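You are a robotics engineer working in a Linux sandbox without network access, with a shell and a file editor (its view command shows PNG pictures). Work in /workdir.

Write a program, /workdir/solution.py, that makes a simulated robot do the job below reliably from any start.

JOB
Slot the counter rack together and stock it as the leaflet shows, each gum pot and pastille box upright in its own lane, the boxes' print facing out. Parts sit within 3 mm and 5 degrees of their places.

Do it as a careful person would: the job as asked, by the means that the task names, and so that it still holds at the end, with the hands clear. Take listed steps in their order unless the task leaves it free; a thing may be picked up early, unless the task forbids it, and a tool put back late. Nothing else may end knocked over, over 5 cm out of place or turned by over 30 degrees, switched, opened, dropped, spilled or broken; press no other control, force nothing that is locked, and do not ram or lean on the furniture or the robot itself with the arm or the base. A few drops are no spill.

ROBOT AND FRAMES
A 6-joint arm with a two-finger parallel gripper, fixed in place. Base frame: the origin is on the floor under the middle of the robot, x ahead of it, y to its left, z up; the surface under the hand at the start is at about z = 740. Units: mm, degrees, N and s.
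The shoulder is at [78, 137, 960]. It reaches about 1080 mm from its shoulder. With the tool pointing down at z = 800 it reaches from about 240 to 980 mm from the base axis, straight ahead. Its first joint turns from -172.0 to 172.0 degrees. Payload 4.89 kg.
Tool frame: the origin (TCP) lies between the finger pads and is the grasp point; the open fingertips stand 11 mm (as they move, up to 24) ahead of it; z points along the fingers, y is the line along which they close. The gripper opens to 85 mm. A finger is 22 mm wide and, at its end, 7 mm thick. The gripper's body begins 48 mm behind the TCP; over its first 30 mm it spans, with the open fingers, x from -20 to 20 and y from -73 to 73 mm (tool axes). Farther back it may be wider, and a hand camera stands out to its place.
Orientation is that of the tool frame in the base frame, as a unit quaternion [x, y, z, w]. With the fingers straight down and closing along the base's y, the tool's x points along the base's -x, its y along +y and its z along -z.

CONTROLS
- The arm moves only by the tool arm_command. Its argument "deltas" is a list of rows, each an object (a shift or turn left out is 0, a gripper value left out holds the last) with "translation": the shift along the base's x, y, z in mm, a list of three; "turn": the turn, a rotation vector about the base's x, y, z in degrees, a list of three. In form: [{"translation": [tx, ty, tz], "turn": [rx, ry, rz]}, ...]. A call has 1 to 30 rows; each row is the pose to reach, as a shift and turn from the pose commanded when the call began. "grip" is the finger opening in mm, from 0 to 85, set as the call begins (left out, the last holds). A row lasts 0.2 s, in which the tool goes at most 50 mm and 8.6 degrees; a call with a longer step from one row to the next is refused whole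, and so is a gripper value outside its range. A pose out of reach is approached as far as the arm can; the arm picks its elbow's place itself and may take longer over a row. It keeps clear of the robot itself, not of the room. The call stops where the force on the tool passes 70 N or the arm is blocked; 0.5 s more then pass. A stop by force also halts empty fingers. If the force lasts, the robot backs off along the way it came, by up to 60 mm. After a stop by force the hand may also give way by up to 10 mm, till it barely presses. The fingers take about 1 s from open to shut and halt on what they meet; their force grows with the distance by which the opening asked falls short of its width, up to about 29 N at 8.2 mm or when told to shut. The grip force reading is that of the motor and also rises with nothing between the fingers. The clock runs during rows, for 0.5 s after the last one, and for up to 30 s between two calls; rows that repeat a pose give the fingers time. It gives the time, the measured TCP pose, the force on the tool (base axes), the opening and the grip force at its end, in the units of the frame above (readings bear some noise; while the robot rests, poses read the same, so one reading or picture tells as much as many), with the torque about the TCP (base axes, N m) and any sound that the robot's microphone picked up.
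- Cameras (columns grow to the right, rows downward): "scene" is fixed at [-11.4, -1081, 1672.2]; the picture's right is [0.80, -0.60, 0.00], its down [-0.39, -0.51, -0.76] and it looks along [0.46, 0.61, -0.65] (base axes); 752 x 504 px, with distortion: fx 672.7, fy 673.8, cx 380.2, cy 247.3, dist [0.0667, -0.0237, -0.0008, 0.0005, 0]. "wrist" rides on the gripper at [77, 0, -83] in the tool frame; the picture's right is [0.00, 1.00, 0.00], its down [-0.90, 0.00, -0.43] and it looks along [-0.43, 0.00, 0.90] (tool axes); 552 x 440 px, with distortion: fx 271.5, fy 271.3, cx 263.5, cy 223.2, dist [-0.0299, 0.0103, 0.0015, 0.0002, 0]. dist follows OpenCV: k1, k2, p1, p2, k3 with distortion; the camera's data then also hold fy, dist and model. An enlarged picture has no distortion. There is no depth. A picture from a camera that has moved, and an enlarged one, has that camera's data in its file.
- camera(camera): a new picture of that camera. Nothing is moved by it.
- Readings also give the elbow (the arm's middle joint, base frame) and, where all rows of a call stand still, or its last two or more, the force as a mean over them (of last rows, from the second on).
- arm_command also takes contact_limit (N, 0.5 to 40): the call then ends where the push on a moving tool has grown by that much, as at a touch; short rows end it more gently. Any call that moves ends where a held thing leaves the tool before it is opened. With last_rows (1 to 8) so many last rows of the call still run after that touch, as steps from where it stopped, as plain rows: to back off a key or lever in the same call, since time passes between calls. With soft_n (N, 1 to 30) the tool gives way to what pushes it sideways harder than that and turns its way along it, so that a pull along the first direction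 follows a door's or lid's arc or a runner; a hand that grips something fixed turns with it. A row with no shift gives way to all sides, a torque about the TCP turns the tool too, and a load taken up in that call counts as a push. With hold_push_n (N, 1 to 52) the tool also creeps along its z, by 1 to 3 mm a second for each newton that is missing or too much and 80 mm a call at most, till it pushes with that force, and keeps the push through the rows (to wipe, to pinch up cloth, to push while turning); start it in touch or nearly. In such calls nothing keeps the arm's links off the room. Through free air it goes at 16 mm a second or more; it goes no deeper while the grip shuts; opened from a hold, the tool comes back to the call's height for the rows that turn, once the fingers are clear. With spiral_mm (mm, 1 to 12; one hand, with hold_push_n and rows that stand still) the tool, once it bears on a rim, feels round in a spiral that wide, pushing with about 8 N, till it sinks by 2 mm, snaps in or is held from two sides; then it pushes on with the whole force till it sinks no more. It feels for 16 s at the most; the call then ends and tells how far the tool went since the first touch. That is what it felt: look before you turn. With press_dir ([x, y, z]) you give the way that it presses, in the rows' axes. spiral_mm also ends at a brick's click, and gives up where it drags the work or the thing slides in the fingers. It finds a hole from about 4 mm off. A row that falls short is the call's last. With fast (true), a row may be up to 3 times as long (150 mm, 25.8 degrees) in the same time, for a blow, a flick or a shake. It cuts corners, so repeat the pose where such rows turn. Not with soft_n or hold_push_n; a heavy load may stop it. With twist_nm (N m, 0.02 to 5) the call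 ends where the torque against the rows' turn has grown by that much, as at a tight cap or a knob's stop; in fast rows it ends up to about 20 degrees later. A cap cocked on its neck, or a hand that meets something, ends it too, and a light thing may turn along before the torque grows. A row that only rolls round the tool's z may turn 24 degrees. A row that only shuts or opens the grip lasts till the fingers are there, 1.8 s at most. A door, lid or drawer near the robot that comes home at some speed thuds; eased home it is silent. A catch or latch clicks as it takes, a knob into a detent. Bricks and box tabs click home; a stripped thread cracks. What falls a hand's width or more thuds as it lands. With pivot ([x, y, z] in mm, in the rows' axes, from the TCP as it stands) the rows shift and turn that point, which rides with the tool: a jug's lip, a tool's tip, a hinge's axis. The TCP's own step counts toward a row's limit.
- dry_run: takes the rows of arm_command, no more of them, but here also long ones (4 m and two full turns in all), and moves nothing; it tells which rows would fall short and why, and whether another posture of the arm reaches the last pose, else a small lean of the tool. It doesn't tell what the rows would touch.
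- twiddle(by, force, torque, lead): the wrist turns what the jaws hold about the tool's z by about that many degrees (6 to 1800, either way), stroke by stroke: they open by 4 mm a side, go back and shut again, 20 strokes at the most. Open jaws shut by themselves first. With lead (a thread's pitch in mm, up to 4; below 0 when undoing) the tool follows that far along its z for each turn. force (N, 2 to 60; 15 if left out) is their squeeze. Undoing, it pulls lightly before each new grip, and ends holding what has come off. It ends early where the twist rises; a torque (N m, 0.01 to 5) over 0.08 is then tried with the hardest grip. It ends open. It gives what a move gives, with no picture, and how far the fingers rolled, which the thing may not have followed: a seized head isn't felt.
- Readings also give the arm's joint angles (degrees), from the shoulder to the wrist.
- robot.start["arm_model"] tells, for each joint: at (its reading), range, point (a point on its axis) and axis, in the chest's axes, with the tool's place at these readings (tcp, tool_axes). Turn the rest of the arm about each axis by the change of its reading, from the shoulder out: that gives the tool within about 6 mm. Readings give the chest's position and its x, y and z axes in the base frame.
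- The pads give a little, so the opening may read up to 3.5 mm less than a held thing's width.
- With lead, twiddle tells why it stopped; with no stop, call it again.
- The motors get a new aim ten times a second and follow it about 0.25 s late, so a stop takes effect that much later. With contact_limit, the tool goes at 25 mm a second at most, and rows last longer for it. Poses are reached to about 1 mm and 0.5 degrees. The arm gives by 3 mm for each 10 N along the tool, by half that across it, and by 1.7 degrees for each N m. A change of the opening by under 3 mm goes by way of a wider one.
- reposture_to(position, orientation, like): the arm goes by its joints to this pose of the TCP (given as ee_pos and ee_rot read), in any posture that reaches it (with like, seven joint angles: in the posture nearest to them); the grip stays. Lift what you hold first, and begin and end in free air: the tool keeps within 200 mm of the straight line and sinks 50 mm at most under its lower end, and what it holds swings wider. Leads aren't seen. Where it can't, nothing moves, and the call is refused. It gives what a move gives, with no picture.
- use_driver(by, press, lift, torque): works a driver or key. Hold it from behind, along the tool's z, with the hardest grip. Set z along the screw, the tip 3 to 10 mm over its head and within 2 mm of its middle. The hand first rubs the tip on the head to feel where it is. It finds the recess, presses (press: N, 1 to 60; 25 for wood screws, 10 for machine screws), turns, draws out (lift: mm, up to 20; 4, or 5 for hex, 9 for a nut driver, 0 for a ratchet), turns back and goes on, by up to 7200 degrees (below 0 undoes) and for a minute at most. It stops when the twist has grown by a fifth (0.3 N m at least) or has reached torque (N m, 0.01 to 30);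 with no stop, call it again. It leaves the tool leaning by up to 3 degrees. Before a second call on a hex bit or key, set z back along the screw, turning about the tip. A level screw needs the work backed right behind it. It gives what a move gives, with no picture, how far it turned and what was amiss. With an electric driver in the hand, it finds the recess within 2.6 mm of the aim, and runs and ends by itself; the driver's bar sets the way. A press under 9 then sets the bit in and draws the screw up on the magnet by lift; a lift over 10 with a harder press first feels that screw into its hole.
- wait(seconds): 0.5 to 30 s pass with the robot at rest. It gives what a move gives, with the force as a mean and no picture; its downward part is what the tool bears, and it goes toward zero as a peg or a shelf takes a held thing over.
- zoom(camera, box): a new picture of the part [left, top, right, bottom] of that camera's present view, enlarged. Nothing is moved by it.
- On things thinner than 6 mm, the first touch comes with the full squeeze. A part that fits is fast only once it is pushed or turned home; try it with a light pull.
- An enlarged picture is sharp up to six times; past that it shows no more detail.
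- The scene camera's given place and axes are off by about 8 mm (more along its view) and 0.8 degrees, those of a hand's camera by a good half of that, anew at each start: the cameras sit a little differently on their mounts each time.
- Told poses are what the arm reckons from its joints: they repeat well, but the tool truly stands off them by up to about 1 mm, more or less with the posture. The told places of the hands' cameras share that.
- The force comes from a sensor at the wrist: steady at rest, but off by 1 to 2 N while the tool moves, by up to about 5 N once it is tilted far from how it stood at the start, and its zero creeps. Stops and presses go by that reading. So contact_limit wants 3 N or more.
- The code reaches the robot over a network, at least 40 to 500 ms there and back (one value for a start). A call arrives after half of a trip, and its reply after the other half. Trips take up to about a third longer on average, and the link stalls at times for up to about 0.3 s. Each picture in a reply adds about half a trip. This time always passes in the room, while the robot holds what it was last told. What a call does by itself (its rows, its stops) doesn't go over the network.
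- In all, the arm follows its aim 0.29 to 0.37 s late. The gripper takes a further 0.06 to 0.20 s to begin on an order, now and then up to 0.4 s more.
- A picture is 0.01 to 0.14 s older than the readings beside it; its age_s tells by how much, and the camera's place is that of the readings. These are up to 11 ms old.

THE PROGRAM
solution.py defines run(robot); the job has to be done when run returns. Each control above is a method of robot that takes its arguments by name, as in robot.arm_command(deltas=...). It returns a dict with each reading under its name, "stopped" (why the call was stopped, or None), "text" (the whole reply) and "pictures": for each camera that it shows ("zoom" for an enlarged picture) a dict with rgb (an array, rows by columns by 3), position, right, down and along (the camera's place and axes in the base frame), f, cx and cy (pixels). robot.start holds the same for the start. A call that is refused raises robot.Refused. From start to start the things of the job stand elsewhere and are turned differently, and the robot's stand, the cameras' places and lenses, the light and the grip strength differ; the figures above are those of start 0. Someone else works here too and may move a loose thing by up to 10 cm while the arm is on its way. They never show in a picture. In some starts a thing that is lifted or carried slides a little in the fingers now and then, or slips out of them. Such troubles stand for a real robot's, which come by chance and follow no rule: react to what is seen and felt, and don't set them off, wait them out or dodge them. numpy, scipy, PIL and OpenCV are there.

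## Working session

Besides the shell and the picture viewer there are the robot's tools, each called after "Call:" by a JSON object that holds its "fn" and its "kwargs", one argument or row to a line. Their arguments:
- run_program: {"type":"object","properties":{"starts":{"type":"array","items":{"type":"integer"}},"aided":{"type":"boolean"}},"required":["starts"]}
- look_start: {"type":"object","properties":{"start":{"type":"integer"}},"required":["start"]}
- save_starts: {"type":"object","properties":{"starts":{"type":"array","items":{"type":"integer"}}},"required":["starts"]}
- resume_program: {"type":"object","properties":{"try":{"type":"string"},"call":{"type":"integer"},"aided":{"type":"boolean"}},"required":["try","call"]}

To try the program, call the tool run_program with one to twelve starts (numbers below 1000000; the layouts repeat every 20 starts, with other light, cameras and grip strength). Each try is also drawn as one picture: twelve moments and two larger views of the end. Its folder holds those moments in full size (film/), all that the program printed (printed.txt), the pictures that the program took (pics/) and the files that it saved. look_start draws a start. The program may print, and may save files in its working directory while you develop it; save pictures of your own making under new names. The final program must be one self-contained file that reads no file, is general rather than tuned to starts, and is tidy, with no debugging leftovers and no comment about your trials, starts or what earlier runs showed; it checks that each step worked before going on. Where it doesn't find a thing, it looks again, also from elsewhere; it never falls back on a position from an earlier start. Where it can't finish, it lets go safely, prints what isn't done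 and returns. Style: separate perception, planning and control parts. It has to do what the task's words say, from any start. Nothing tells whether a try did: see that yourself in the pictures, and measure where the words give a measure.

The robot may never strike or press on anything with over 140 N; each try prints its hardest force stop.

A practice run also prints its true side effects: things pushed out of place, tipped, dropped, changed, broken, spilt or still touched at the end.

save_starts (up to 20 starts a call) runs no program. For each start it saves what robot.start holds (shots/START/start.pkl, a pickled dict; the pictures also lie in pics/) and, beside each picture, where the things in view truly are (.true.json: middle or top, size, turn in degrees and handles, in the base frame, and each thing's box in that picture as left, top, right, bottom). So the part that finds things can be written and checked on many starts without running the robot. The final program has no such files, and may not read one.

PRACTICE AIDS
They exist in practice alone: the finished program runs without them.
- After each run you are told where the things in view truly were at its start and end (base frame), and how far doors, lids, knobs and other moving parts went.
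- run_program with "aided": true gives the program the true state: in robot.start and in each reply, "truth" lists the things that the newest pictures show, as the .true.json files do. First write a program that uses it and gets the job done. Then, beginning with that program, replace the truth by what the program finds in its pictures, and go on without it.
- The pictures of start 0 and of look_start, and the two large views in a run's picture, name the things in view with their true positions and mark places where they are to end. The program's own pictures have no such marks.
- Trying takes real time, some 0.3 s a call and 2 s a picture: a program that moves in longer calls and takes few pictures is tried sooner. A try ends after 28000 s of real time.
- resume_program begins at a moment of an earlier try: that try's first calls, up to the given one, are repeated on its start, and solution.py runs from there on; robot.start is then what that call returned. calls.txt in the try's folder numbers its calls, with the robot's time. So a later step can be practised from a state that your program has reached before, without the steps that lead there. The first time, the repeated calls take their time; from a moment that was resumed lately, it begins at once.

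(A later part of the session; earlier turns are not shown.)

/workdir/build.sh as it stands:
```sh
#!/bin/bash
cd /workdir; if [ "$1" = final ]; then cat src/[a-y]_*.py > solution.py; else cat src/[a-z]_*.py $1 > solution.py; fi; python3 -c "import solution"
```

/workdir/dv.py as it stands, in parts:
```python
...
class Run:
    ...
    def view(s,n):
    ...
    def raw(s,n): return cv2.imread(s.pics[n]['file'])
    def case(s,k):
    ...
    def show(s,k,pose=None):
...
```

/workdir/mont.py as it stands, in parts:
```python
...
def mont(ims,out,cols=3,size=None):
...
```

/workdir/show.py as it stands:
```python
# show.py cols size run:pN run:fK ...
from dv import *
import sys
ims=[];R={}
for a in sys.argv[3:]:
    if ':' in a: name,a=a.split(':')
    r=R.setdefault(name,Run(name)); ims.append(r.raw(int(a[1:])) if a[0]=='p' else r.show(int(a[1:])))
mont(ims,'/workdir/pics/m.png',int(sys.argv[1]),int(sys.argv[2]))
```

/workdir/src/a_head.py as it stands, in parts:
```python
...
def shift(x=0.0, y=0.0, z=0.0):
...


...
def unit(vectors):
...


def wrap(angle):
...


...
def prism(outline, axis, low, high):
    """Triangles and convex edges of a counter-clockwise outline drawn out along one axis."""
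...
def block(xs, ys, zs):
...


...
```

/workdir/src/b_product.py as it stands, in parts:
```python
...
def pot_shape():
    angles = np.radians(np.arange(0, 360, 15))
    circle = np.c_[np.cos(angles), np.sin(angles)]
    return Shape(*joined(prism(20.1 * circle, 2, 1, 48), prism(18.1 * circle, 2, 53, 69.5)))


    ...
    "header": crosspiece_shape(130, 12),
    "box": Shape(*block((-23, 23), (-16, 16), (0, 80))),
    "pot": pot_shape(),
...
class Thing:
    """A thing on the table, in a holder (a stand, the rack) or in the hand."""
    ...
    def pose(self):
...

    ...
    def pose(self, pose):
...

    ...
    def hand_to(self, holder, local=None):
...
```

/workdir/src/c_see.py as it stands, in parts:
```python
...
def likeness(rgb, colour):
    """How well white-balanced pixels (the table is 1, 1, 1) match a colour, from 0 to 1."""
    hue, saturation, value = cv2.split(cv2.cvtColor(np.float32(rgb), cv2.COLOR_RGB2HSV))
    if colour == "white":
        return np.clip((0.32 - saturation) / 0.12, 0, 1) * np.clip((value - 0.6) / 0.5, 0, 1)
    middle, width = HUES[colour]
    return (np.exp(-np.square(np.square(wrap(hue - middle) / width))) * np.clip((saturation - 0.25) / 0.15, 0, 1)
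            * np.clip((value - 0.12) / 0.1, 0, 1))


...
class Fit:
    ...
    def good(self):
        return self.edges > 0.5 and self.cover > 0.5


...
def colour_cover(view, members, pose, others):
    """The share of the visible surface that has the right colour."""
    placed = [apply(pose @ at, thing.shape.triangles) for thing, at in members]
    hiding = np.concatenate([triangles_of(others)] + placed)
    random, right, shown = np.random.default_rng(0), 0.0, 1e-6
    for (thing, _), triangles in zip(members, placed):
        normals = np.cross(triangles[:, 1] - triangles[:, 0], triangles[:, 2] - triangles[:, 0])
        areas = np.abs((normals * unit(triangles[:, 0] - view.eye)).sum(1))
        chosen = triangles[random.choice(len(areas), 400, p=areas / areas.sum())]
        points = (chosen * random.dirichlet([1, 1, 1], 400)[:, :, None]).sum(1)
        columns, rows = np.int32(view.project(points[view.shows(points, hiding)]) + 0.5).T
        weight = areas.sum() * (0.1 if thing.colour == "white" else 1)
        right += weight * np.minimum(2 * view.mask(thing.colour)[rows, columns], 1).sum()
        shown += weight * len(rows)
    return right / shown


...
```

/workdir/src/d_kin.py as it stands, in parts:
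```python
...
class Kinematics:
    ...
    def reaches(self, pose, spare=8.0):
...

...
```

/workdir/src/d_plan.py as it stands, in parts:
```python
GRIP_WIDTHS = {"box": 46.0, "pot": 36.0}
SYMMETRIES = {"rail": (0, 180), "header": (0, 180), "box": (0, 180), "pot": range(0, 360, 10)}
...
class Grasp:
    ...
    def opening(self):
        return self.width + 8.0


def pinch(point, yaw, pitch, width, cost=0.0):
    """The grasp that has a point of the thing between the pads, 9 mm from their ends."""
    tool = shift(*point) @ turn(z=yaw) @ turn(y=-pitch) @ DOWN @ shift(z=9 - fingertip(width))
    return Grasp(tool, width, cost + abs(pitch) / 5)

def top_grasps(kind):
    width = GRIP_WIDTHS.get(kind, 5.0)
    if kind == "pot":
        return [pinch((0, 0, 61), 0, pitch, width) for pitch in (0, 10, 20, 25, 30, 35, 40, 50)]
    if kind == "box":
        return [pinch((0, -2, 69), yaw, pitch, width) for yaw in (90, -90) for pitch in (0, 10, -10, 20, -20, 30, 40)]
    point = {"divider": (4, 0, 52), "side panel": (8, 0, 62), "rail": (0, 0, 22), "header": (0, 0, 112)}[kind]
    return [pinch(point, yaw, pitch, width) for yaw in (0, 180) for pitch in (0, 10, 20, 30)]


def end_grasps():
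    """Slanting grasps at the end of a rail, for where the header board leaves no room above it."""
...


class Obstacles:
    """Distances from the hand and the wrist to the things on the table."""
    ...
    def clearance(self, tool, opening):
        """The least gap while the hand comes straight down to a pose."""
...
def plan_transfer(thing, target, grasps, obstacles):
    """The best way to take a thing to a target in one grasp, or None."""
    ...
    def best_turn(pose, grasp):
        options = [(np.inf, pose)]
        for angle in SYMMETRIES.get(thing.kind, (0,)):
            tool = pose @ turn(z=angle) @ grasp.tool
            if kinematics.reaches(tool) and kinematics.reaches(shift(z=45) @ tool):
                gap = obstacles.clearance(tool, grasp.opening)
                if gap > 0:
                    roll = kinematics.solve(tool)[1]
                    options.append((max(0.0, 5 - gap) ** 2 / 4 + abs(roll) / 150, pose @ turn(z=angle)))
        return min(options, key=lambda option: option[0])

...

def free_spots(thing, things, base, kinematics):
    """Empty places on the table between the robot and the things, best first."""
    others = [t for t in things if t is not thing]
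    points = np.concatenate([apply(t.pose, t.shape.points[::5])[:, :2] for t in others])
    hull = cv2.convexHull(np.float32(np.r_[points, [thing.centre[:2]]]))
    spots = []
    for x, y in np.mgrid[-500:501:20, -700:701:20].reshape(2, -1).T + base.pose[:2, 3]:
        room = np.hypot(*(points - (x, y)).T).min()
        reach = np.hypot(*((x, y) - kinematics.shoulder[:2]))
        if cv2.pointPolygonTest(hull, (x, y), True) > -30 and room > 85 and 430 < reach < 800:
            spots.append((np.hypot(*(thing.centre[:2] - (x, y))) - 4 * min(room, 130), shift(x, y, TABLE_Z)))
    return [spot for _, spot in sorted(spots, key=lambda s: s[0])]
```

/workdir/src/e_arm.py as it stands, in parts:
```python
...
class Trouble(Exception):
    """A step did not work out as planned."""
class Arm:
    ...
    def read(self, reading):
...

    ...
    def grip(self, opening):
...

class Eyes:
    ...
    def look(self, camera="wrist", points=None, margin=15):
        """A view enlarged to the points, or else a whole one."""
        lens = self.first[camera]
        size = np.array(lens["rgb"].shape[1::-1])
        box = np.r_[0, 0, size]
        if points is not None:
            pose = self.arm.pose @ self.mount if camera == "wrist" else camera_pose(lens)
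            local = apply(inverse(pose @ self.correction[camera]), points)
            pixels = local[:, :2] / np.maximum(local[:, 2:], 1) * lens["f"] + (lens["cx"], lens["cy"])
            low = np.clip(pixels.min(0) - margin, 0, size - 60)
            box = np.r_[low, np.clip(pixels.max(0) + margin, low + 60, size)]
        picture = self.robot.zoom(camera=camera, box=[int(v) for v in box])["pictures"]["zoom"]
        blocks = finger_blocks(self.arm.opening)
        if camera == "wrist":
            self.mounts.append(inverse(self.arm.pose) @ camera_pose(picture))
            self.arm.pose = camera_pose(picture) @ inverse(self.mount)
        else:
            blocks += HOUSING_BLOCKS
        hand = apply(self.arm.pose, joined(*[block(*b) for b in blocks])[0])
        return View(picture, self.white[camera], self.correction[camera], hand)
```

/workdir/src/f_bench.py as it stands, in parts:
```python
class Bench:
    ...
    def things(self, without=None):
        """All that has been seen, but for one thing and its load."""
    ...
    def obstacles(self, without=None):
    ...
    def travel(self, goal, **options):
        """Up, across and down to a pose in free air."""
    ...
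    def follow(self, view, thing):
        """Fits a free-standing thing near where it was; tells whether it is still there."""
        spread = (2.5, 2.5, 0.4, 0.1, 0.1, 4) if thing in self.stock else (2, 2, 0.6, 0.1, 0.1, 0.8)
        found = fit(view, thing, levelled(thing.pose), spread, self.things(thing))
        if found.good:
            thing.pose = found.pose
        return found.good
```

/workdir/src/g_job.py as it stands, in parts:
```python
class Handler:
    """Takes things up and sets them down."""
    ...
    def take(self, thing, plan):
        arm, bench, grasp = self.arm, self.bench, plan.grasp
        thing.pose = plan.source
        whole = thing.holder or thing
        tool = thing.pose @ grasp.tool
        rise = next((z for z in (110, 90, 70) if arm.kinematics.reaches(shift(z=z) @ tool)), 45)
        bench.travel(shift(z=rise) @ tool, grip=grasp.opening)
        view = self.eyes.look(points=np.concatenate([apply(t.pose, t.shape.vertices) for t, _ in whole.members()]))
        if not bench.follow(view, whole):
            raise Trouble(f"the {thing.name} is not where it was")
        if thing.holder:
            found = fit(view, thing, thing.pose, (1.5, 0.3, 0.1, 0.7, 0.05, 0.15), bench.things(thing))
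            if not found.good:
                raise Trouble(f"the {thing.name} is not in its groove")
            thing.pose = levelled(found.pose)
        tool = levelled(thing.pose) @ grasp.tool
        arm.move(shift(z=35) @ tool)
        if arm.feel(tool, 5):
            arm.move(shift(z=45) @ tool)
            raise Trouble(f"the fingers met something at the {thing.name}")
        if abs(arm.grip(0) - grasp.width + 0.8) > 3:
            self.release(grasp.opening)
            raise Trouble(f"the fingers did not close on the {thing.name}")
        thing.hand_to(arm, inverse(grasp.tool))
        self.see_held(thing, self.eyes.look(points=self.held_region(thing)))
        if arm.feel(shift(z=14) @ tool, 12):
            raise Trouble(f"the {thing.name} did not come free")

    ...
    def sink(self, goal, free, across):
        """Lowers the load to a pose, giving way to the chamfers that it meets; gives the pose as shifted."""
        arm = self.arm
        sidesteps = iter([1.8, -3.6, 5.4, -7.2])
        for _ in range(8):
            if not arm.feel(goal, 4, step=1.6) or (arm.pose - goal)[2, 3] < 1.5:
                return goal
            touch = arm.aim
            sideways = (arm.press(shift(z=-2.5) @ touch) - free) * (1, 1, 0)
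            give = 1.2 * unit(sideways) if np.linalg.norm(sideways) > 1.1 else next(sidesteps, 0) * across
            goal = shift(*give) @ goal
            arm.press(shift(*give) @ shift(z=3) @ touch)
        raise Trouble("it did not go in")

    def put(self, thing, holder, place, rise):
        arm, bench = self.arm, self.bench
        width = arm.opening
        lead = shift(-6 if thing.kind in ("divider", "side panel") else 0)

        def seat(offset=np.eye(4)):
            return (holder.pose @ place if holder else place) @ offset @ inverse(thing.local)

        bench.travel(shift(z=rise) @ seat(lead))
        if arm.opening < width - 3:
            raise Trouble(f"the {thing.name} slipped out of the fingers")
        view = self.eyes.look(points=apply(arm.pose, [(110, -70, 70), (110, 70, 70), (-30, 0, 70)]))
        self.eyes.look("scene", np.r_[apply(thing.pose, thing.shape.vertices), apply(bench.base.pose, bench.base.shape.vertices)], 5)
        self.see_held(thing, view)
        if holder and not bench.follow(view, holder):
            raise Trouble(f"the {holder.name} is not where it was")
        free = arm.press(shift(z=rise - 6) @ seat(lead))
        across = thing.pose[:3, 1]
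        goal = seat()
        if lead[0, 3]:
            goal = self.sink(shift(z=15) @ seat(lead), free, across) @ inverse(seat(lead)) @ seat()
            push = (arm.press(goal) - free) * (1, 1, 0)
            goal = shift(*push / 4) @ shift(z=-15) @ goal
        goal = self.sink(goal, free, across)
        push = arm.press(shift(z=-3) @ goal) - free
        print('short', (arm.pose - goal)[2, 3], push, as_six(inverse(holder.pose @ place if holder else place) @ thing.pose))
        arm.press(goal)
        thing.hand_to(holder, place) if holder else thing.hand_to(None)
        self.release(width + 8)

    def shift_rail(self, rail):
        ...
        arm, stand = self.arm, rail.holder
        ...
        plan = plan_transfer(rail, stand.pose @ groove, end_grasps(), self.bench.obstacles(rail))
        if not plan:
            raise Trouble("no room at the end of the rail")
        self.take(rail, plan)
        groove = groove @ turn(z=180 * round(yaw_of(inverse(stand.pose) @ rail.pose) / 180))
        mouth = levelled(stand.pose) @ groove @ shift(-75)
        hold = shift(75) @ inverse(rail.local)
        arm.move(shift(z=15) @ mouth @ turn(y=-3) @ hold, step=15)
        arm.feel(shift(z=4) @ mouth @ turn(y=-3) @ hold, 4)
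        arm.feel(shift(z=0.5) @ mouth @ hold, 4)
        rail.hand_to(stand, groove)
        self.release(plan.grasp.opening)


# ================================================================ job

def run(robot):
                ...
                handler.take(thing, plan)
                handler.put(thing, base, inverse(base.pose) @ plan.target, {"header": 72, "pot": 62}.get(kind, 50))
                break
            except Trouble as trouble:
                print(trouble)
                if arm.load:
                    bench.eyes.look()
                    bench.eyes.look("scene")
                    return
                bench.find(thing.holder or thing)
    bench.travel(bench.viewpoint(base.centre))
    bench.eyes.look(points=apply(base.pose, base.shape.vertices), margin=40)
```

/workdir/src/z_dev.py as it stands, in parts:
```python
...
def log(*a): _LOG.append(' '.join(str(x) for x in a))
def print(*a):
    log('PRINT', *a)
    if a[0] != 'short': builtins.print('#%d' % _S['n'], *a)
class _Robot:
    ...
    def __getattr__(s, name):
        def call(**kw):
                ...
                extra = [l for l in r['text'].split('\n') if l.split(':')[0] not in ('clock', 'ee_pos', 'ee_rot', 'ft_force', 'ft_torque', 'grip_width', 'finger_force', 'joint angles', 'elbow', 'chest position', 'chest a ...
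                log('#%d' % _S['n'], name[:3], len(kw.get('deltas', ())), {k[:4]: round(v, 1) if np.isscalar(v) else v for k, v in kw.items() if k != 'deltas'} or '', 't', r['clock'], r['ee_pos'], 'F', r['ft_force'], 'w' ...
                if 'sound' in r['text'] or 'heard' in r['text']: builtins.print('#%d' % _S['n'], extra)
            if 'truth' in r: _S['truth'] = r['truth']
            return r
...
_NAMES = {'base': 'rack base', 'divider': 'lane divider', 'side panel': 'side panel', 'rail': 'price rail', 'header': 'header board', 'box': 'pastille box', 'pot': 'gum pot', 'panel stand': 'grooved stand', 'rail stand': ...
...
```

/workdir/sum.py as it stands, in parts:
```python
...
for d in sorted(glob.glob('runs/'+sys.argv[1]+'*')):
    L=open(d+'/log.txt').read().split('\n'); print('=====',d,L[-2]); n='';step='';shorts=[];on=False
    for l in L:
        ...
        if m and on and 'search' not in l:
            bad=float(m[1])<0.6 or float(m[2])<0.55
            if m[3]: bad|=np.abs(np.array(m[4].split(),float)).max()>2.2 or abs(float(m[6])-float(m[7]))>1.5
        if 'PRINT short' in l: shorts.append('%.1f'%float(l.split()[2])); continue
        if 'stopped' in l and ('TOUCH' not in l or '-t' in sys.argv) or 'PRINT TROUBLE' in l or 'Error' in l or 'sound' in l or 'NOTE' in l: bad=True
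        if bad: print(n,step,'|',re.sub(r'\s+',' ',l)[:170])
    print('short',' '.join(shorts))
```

```bash
cd /workdir
grep -h "'grip': 0.0" runs/012_start{3,5,7}/log.txt | awk '{print $1, $(NF-7)}' | tr '\n' ' '; echo; grep -A12 -m1 '>> take blue pot' runs/012_start3/log.txt | cut -c1-140; python3 show.py 3 552 012_start0:f69 f79 f56 f95 012_start5:f73 012_start1:p25
```

```text
#23 4.8 #41 4.8 #59 4.8 #80 4.8 #98 4.8 #117 4.8 #129 4.8 #145 4.8 #162 40.7 #171 39.6 #180 39.2 #189 38.7 #198 39.2 #207 38.7 #216 38.5 #225 38.5 #234 38.7 #243 38.1 #256 36.7 #265 37.6 #282 37.6 #299 37.6 #21 4.9 #39 5.3 #57 5.3 #75 4.9 #93 4.9 #112 4.9 #124 4.9 #140 4.9 #160 41.4 #169 42.6 #21 5.1 #39 4.8 #57 4.8 #75 4.8 #93 4.8 #120 4.8 #137 38.4 #146 37.2 #155 35.5 #164 35.1 #173 35.9 #182 33.6 #191 32.5 #200 31.9 #209 38.4 #218 36.5 #227 35.1 #236 34.8 #245 37.6 #262 37.6 
>> take blue pot
#261 arm 21 {'grip': 44.0} t 611.2 [727.6, -501.4, 924.6] F [0.0, 0.1, -0.1] w 44.4 j6 4.0 
#262 zoom wrist [224, 144, 301, 240]
    fit96 blue pot [ 0.28  1.09  1.1  -0.06  0.02  0.38] e0.66 c0.90 true-est [-0.  -0.5 -1.4] yaw 9.8 tilt 0/0.1
#263 arm 4  t 613.7 [728.3, -500.5, 850.6] F [0.0, -0.1, 0.4] w 44.4 j6 3.4 
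#264 arm 9 {'cont': 5} t 616.6 [728.1, -500.7, 816.0] F [0.0, -0.1, 0.7] w 44.4 j6 3.5 
#265 arm 1 {'grip': 0.0} t 618.3 [728.2, -500.7, 816.4] F [0.1, -0.1, 1.0] w 37.6 j6 3.4 mean force: [-0.19, -0.08, 0.43]
#266 zoom wrist [203, 184, 318, 347]
    fit97 blue pot [-0.03 -0.02  0.   -0.01  0.   -0.  ] e0.58 c0.88 true-est [-0.1  0.7 -1.7] yaw 9.6 tilt 0/0.2
#267 arm 5 {'cont': 12} t 620.9 [728.3, -500.8, 830.3] F [1.0, -0.6, -0.2] w 37.6 j6 3.5 
>> put blue pot brown base
#268 arm 23  t 626.5 [527.7, -191.4, 894.5] F [0.1, -0.5, 0.6] w 37.6 j6 -23.9 
#269 zoom wrist [93, 3, 427, 285]
```

View /workdir/pics/m.png

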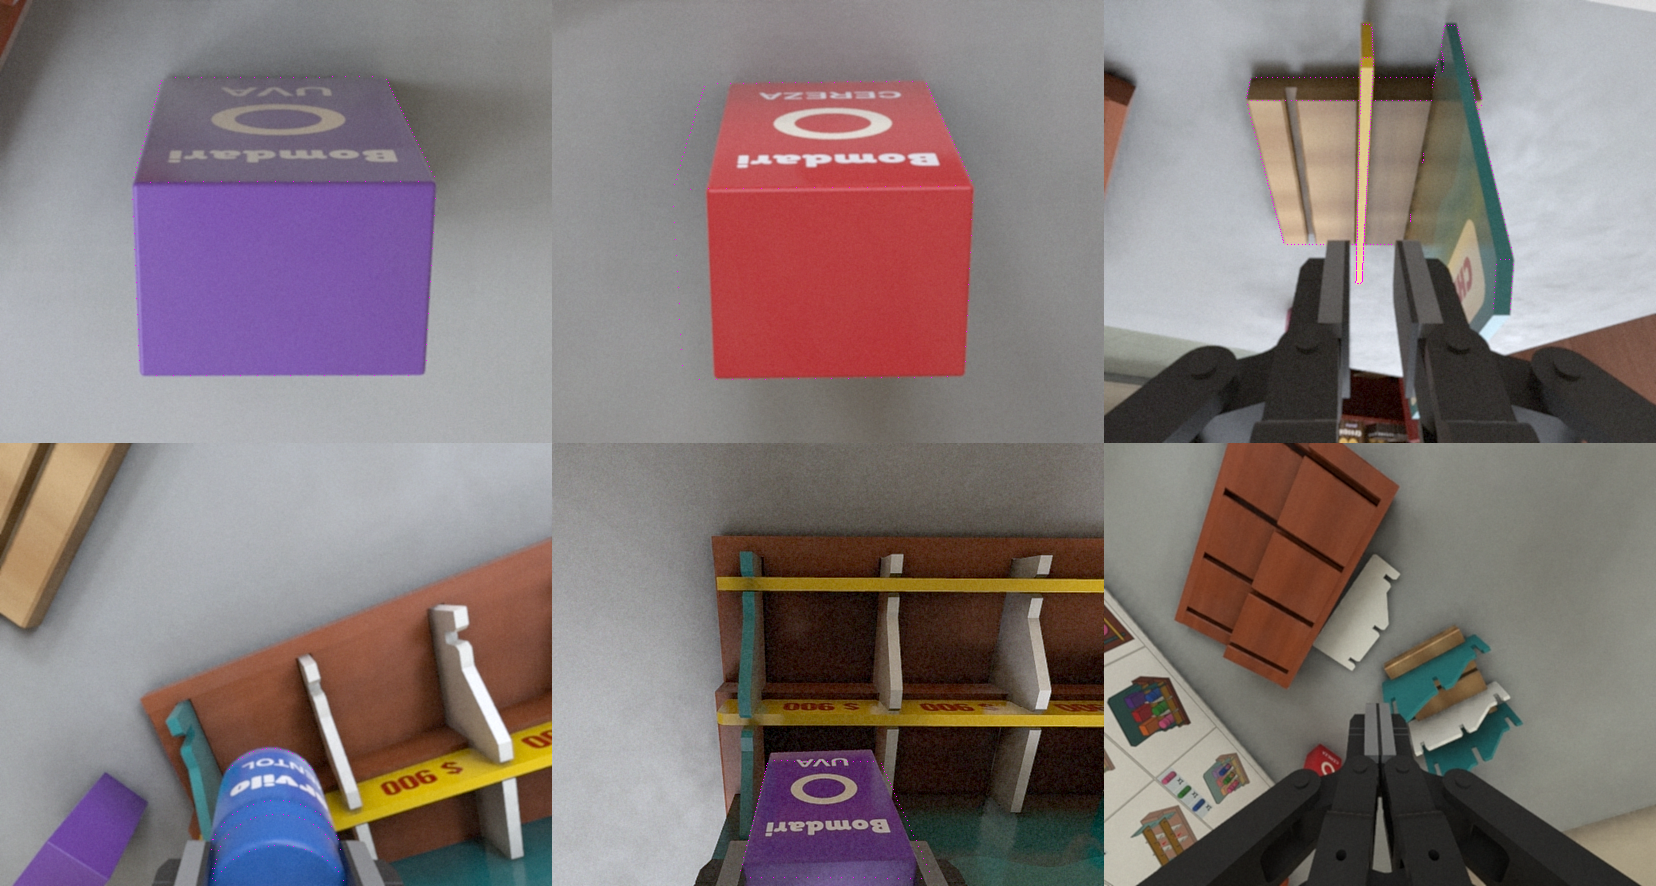

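```bash
cd /workdir && cat > t3.py <<'E'
from dv import *
R=Run('012_start3')
v,t,f,o=R.case(96)
im=[R.show(96),R.show(97)]
n=[n for n in R.pics if n>268][1]
a=R.raw(n); im.append(a)
im.append(cv2.imread('shots/1/pics/000_scene.png')); im.append(cv2.imread('shots/6/pics/000_scene.png')); im.append(cv2.imread('shots/7/pics/000_scene.png'))
mont(im,'pics/m.png',3,600)
E
python3 t3.py
```

```text
(no output)
```

View /workdir/pics/m.png

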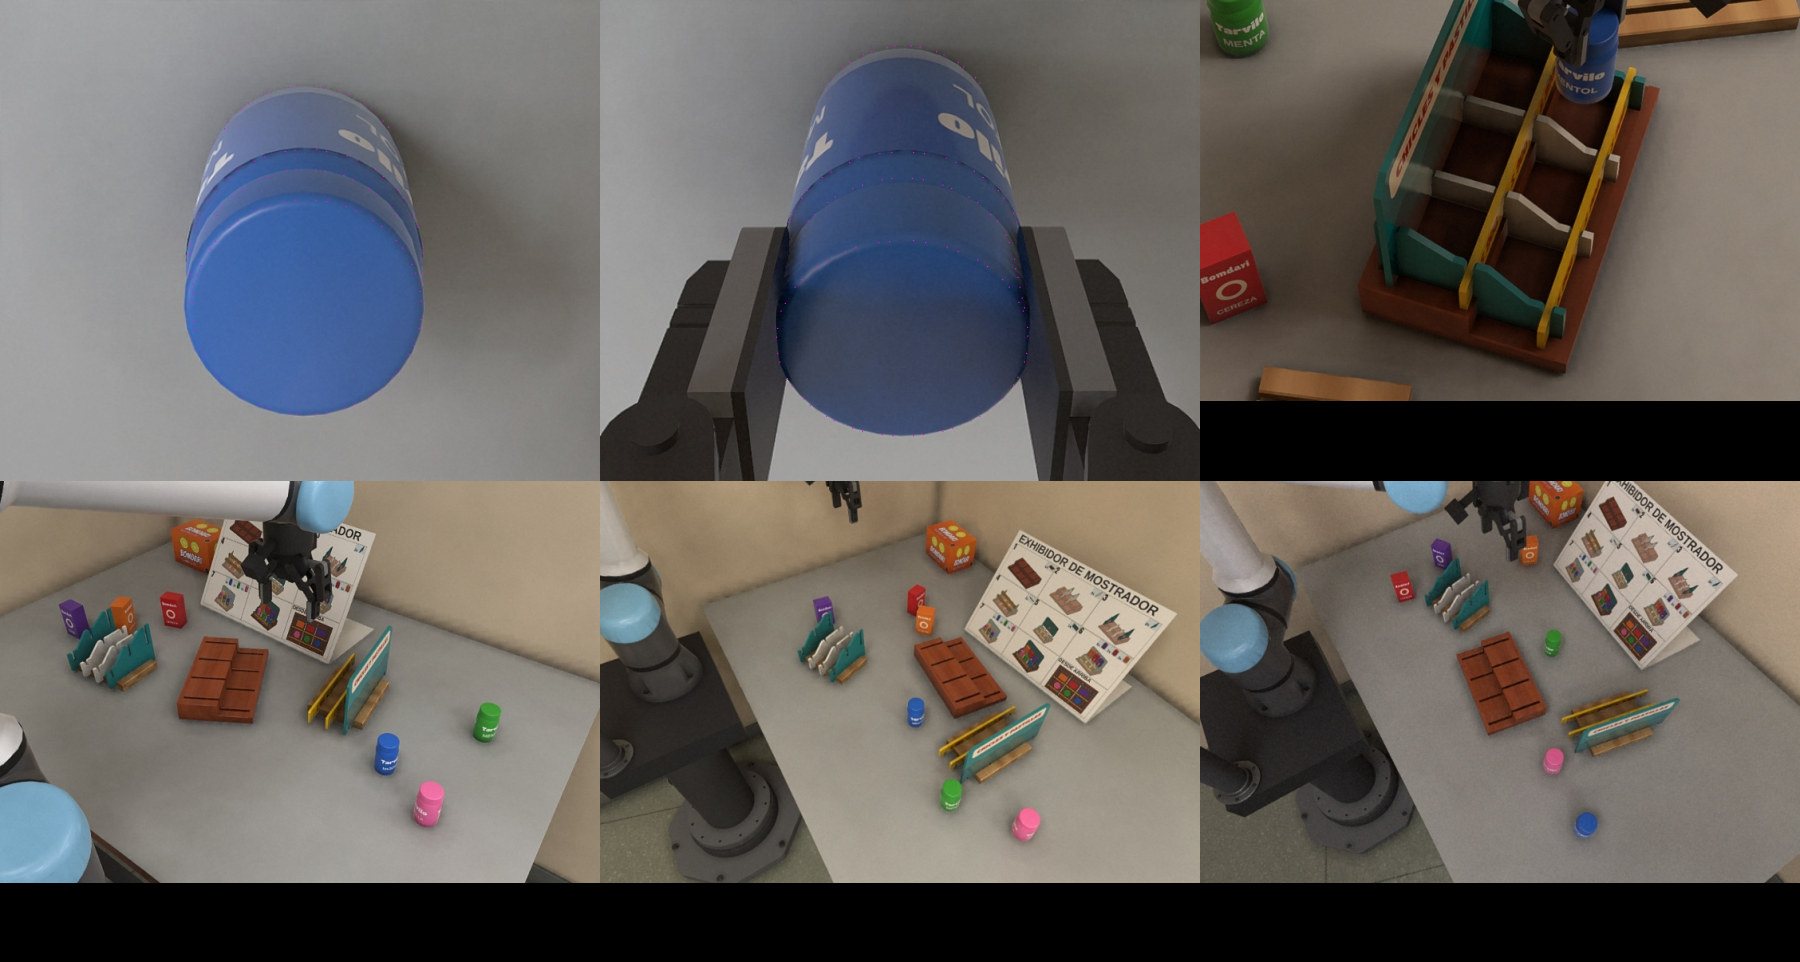

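```bash
cd /workdir && python3 - <<'E'
def sub(f,*pairs):
    s=open(f).read()
    for a,b in zip(pairs[::2],pairs[1::2]):
        assert a in s,(f,a); s=s.replace(a,b)
    open(f,'w').write(s)
open('ed.py','w').write('''def sub(f,*pairs):
    s=open(f).read()
    for a,b in zip(pairs[::2],pairs[1::2]):
        assert a in s,(f,a); s=s.replace(a,b)
    open(f,'w').write(s)
''')
sub('src/b_product.py','prism(20.1 * circle, 2, 1, 48), prism(18.1 * circle, 2, 53, 69.5)','prism(20.1 * circle, 2, 1.5, 48), prism(18.5 * circle, 2, 53, 69)',
 'block((-23, 23), (-16, 16), (0, 80))','block((-22.8, 22.8), (-15.8, 15.8), (0.2, 79.8))')
sub('src/c_see.py','''    return (np.exp(-np.square(np.square(wrap(hue - middle) / width))) * np.clip((saturation - 0.25) / 0.15, 0, 1)''','''    palest = 0.15 if colour == "wood" else 0.25
    return (np.exp(-np.square(np.square(wrap(hue - middle) / width))) * np.clip((saturation - palest) / 0.15, 0, 1)''',
 '''        shown += weight * len(rows)''','''        shown += weight * np.clip((view.rgb[rows, columns].max(1) - 0.12) / 0.1, 0.2, 1).sum()''',
 'self.edges > 0.5 and self.cover > 0.5','self.edges > 0.45 and self.cover > 0.35')
sub('src/d_plan.py','"pot": 36.0','"pot": 37.6','''        return self.width + 8.0
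''','''        return self.width + 8.0

    @property
    def closing(self):
        """The opening to ask for: a gentle squeeze, except across the thickness of a plate."""
        return self.width - 3.2 if self.width > 6 else 0.0
''','''def free_spots(thing, things, base, kinematics):
    """Empty places on the table between the robot and the things, best first."""''','''def in_the_way(thing, plan, kinematics):
    obstacle = Obstacles([thing], kinematics)
    return any(obstacle.clearance(pose @ plan.grasp.tool, plan.grasp.opening) < 3 for pose in (plan.source, plan.target))


def free_spots(thing, things, base, kinematics):
    """Empty places on the table among the things, best first."""''',
'''            if kinematics.reaches(tool) and kinematics.reaches(shift(z=45) @ tool):''','''            outward = tool[:2, 2] @ unit(tool[:2, 3] - kinematics.shoulder[:2])
            if outward > -0.2 and kinematics.reaches(tool) and kinematics.reaches(shift(z=45) @ tool):''')
sub('src/e_arm.py','''            low = np.clip(pixels.min(0) - margin, 0, size - 60)
            box = np.r_[low, np.clip(pixels.max(0) + margin, low + 60, size)]''','''            margin = np.maximum(margin, (130 - np.ptp(pixels, axis=0)) / 2)
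            low = np.clip(pixels.min(0) - margin, 0, size - 130)
            box = np.r_[low, np.clip(pixels.max(0) + margin, low + 130, size)]''')
sub('src/f_bench.py','(2.5, 2.5, 0.4, 0.1, 0.1, 4)','(2.5, 2.5, 0.05, 0.05, 0.05, 4)','(2, 2, 0.6, 0.1, 0.1, 0.8)','(2, 2, 0.1, 0.05, 0.05, 0.8)')
sub('src/g_job.py','abs(arm.grip(0) - grasp.width + 0.8) > 3','not grasp.closing + 0.7 < arm.grip(grasp.closing) < grasp.width + 3',
'(arm.pose - goal)[2, 3] < 1.5','(arm.pose - goal)[2, 3] < 2.5',
'''        if not plan:
            raise Trouble("no room at the end of the rail")
''','''        if not plan:
            bench = self.bench
            plan = plan_transfer(rail, stand.pose @ groove, end_grasps(), Obstacles([t for t in bench.things(rail) if t not in bench.stock], arm.kinematics))
            if not plan:
                raise Trouble("no room at the end of the rail")
            for thing in bench.stock:
                if in_the_way(thing, plan, arm.kinematics):
                    for spot in free_spots(thing, bench.things(), bench.base, arm.kinematics):
                        if not in_the_way(Thing(thing.kind, thing.colour, spot), plan, arm.kinematics):
                            aside = plan_transfer(thing, spot, top_grasps(thing.kind), bench.obstacles(thing))
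                            if aside:
                                self.take(thing, aside)
                                self.put(thing, None, aside.target, 20)
                                break
''','''                print(trouble)
                if arm.load:
                    bench.eyes.look()
                    bench.eyes.look("scene")
                    return
''','''                if arm.load:
                    bench.eyes.look()
                    bench.eyes.look("scene")
                    if "left the tool" not in (arm.reading["stopped"] or ""):
                        return
                    thing.hand_to(None)
                    bench.parts.remove(thing)
                    break
''')
sub('src/z_dev.py',"if a[0] != 'short': builtins.print('#%d' % _S['n'], *a)","if a[0] not in ('short', 'TROUBLE'): builtins.print('#%d' % _S['n'], *a)",
"""'w', r['grip_width'], 'j6'""","""'w', r['grip_width'], r['finger_force'], 'j6'""",
"""                if 'sound' in r['text'] or 'heard' in r['text']: builtins.print('#%d' % _S['n'], extra)\n""","")
sub('sum.py',"bad=float(m[1])<0.6 or float(m[2])<0.55","bad='-q' in sys.argv and (float(m[1])<0.55 or float(m[2])<0.45)","'sound' in l","'heard' in l","if bad: print(","cnt+=bad\n        if bad and cnt<9: print(","on=False","on=False;cnt=0")
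E
./build.sh
```

```text
(no output)
```

Call:
{"fn": "run_program", "kwargs": {
  "starts": [6,21],
  "aided": true
}}

```text
start 6: the program ran to its end; ended at 692 s after 281 calls; force stops 0; side effects: none; picture: runs/013_start6/film.png
truly, at the start (base frame, mm): rack base middle [692.0, -329.0, 761.0], turned 82.0 degrees; side panel middle [419.0, -47.0, 795.0], turned 20.0 degrees; lane divider middle [445.0, -118.0, 778.0], turned 20.0 degrees; lane divider middle [432.0, -82.0, 778.0], turned 20.0 degrees; side panel middle [458.0, -154.0, 795.0], turned 20.0 degrees; price rail middle [620.0, -500.0, 762.0], turned 1.0 degrees; price rail middle [620.0, -538.0, 762.0], turned 1.0 degrees; header board middle [621.0, -576.0, 813.0], turned 1.0 degrees; gum pot middle [552.0, -720.0, 775.0], turned -64.0 degrees; gum pot middle [465.0, -598.0, 775.0], turned -97.0 degrees; gum pot middle [518.0, -388.0, 775.0], turned -94.0 degrees; pastille box middle [719.0, -134.0, 780.0], turned 130.0 degrees; pastille box middle [747.0, -43.0, 780.0], turned 19.0 degrees; pastille box middle [488.0, 53.0, 780.0], turned 174.0 degrees; grooved stand middle [438.0, -100.0, 749.0], turned -70.0 degrees
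truly, at the end (base frame, mm): rack base middle [692.0, -329.0, 761.0], turned 82.0 degrees; side panel middle [707.0, -233.0, 795.0], turned 172.0 degrees; lane divider middle [688.0, -361.0, 778.0], turned 172.0 degrees; lane divider middle [697.0, -297.0, 778.0], turned 172.0 degrees; side panel middle [678.0, -426.0, 795.0], turned 172.0 degrees; price rail middle [692.0, -329.0, 797.0], turned -98.0 degrees; price rail middle [746.0, -337.0, 772.0], turned -98.0 degrees; header board middle [640.0, -322.0, 848.0], turned -98.0 degrees; gum pot middle [714.0, -397.0, 793.0], turned -172.0 degrees; gum pot middle [721.0, -333.0, 793.0], turned 174.0 degrees; gum pot middle [732.0, -270.0, 793.0], turned 119.0 degrees; pastille box middle [655.0, -390.0, 823.0], turned -98.0 degrees; pastille box middle [664.0, -325.0, 823.0], turned 81.0 degrees; pastille box middle [673.0, -262.0, 823.0], turned -99.0 degrees; leaflet middle [936.0, -392.0, 873.0], turned -85.0 degrees; grooved stand middle [620.0, -538.0, 749.0], turned -89.0 degrees

start 21: the program ran to its end; ended at 177 s after 71 calls; force stops 0; side effects: cr wall3 is still touched; picture: runs/013_start21/film.png
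truly, at the start (base frame, mm): rack base middle [600.0, 236.0, 761.0], turned 31.0 degrees; side panel middle [496.0, 534.0, 795.0], turned 3.0 degrees; lane divider middle [500.0, 458.0, 778.0], turned 3.0 degrees; lane divider middle [498.0, 496.0, 778.0], turned 3.0 degrees; side panel middle [502.0, 420.0, 795.0], turned 3.0 degrees; price rail middle [711.0, 37.0, 762.0], turned 8.0 degrees; price rail middle [716.0, -1.0, 762.0], turned 8.0 degrees; header board middle [721.0, -39.0, 813.0], turned 8.0 degrees; gum pot middle [531.0, -262.0, 775.0], turned -45.0 degrees; gum pot middle [776.0, -268.0, 775.0], turned 61.0 degrees; gum pot middle [589.0, -154.0, 775.0], turned -115.0 degrees; pastille box middle [616.0, 575.0, 780.0], turned -154.0 degrees; pastille box middle [707.0, 502.0, 780.0], turned -73.0 degrees; pastille box middle [538.0, 654.0, 780.0], turned 90.0 degrees; grooved stand middle [499.0, 477.0, 749.0], turned -87.0 degrees
truly, at the end (base frame, mm): rack base middle [601.0, 236.0, 761.0], turned 31.0 degrees; side panel middle [496.0, 534.0, 795.0], turned 3.0 degrees; lane divider middle [572.0, 220.0, 778.0], turned 121.0 degrees; lane divider middle [630.0, 251.0, 788.0], turned 121.0 degrees; side panel middle [502.0, 420.0, 795.0], turned 3.0 degrees; price rail middle [711.0, 37.0, 762.0], turned 8.0 degrees; price rail middle [716.0, -1.0, 762.0], turned 8.0 degrees; header board middle [721.0, -39.0, 813.0], turned 8.0 degrees; gum pot middle [531.0, -262.0, 775.0], turned -45.0 degrees; gum pot middle [776.0, -268.0, 775.0], turned 61.0 degrees; gum pot middle [589.0, -154.0, 775.0], turned -115.0 degrees; pastille box middle [616.0, 575.0, 780.0], turned -154.0 degrees; pastille box middle [707.0, 502.0, 780.0], turned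 -73.0 degrees; pastille box middle [538.0, 654.0, 780.0], turned 90.0 degrees; leaflet middle [895.0, 302.0, 873.0], turned -93.0 degrees; grooved stand middle [499.0, 477.0, 749.0], turned -87.0 degrees
```

```bash
cd /workdir; python3 sum.py 013; grep -hE "'grip': (42.8|34.4)" runs/013*/log.txt | cut -c1-110
```

```text
===== runs/013_start21 cpu 14.265114137000001
#44 put white divider brown base |  fit39 white divider [ 0.65 0.35 -0. 0.01 0. 0.03] e0.81 c0.82 true-est [ 1.7 0.5 -10.8] yaw -0.8 tilt 0/0.2
#69 put white divider brown base | PRINT TROUBLE sink it did not go in
short 0.3
===== runs/013_start6 cpu 29.968156583000003
#126 put green pot |  fit57 green pot [-1.06 -0.65 -0. -0.02 -0. 0. ] e0.55 c0.80 true-est [-2.3 0.4 -0.6] yaw 3.0 tilt 0/0.2
#187 put purple box brown base |  fit73 purple box [-0.23 0.06 0. -0. -0. 0.01] e0.14 c0.24 true-est [-0.5 3. -0.7] yaw -0.4 tilt 1/0.7
#199 take red box |  fit76 red box [-1.82 0.28 0. -0.01 -0. -0.01] e0.66 c0.88 true-est [-0.3 3. -0.6] yaw -0.4 tilt 0/0.1
short 0.1 -0.0 0.3 -0.1 -0.2 0.6 -0.1 -0.1 -0.0 -0.2 -0.3 -0.4 0.5 0.3
#121 arm 1 {'grip': 34.4} t 304.2 [466.2, -598.2, 815.3] F [0.0, 0.8, -0.4] w 38.1 9.7 j6 33.3 mean force: [-0
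#182 arm 1 {'grip': 42.8} t 442.4 [488.6, 50.3, 822.5] F [0.1, 0.3, 0.5] w 44.3 4.8 j6 84.0 mean force: [0.23,
#198 arm 1 {'grip': 42.8} t 480.5 [748.8, -44.9, 821.9] F [0.8, 0.4, -0.3] w 44.3 5.7 j6 55.7 mean force: [0.2
#214 arm 1 {'grip': 42.8} t 520.5 [717.9, -135.9, 822.3] F [0.3, 0.6, 0.2] w 45.0 4.1 j6 117.6 mean force: [0.
#231 arm 1 {'grip': 34.4} t 562.9 [519.5, -387.9, 815.1] F [0.3, 0.8, -0.7] w 37.5 8.3 j6 -1.3 mean force: [0.
#249 arm 1 {'grip': 34.4} t 608.9 [433.9, -467.3, 815.8] F [-0.1, 0.6, -0.3] w 38.1 8.5 j6 -4.6 mean force: [0
#267 arm 1 {'grip': 34.4} t 655.2 [552.9, -720.6, 814.9] F [0.2, 0.8, -0.7] w 38.1 10.3 j6 -3.4 mean force: [0
```

```bash
cd /workdir
ls runs | tail -4; python3 show.py 3 552 013_start21:f39 p44 013_start6:f73 f76 f57 p281
```

```text
012_start6
012_start7
013_start21
013_start6
```

View /workdir/pics/m.png

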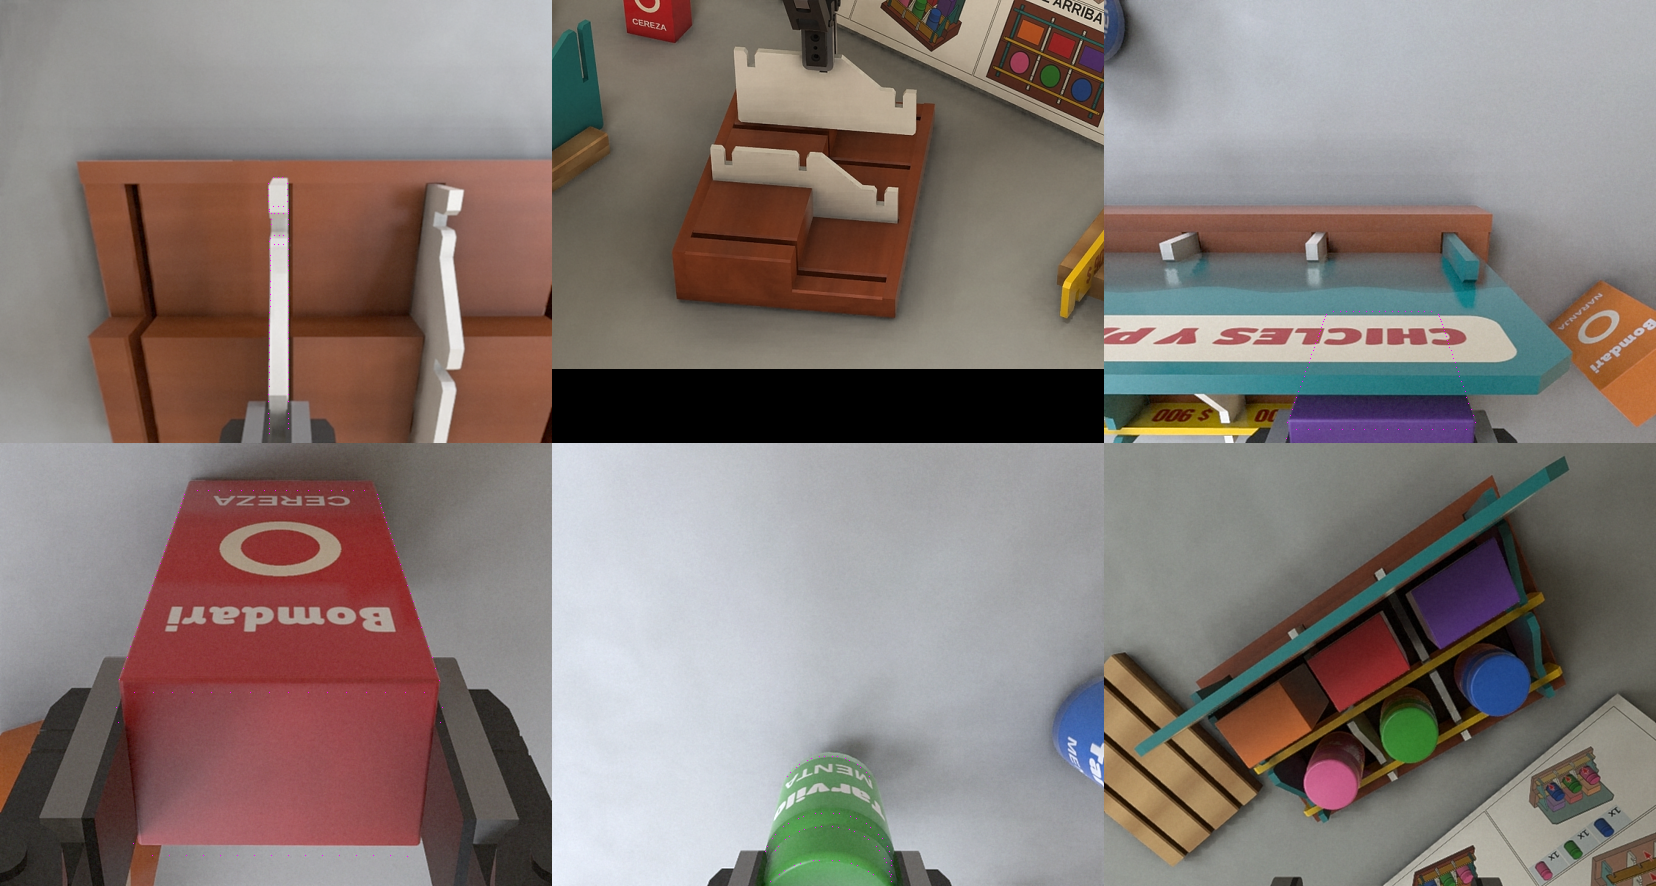

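```bash
cd /workdir && python3 - <<'E'
from ed import sub
sub('src/d_plan.py','{"divider": (4, 0, 52), "side panel": (8, 0, 62), "rail": (0, 0, 22), "header": (0, 0, 112)}','{"divider": (6, 0, 47), "side panel": (8, 0, 48), "rail": (0, 0, 21.5), "header": (0, 0, 98)}')
sub('src/g_job.py','{"header": 72, "pot": 62}.get(kind, 50)','{"header": 66, "pot": 56}.get(kind, 44)','bench.travel(shift(z=rise) @ seat(lead))','bench.travel(shift(z=rise + 22) @ seat(lead))','shift(z=rise - 6) @ seat(lead)','shift(z=rise) @ seat(lead)','.target, 20)','.target, 8)',
 '[(110, -70, 70), (110, 70, 70), (-30, 0, 70)]','[(110, -70, 70), (110, 70, 70), (-30, 0, 0)]')
E
cat > aid.py <<'E'
_sh = Handler.see_held
def _see(self, thing, view):
    ts = [t for t in _S['truth'] or () if t['name'] == _NAMES[thing.kind]]
    if ts:
        t = min(ts, key=lambda t: np.linalg.norm(thing.centre - t['centre'])); d = t['centre'] - thing.centre
        if np.linalg.norm(d) > 2.5 or t['tilt'] > 1:
            log('NOTE slide', thing.name, self.arm.pose[:3, :3].T @ d, 'tilt', t['tilt'])
            if np.linalg.norm(d) < 40: thing.pose = shift(*d) @ thing.pose
    if thing.kind not in GRIP_WIDTHS: return _sh(self, thing, view)
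Handler.see_held = _see
E
./build.sh aid.py
```

```text
(no output)
```

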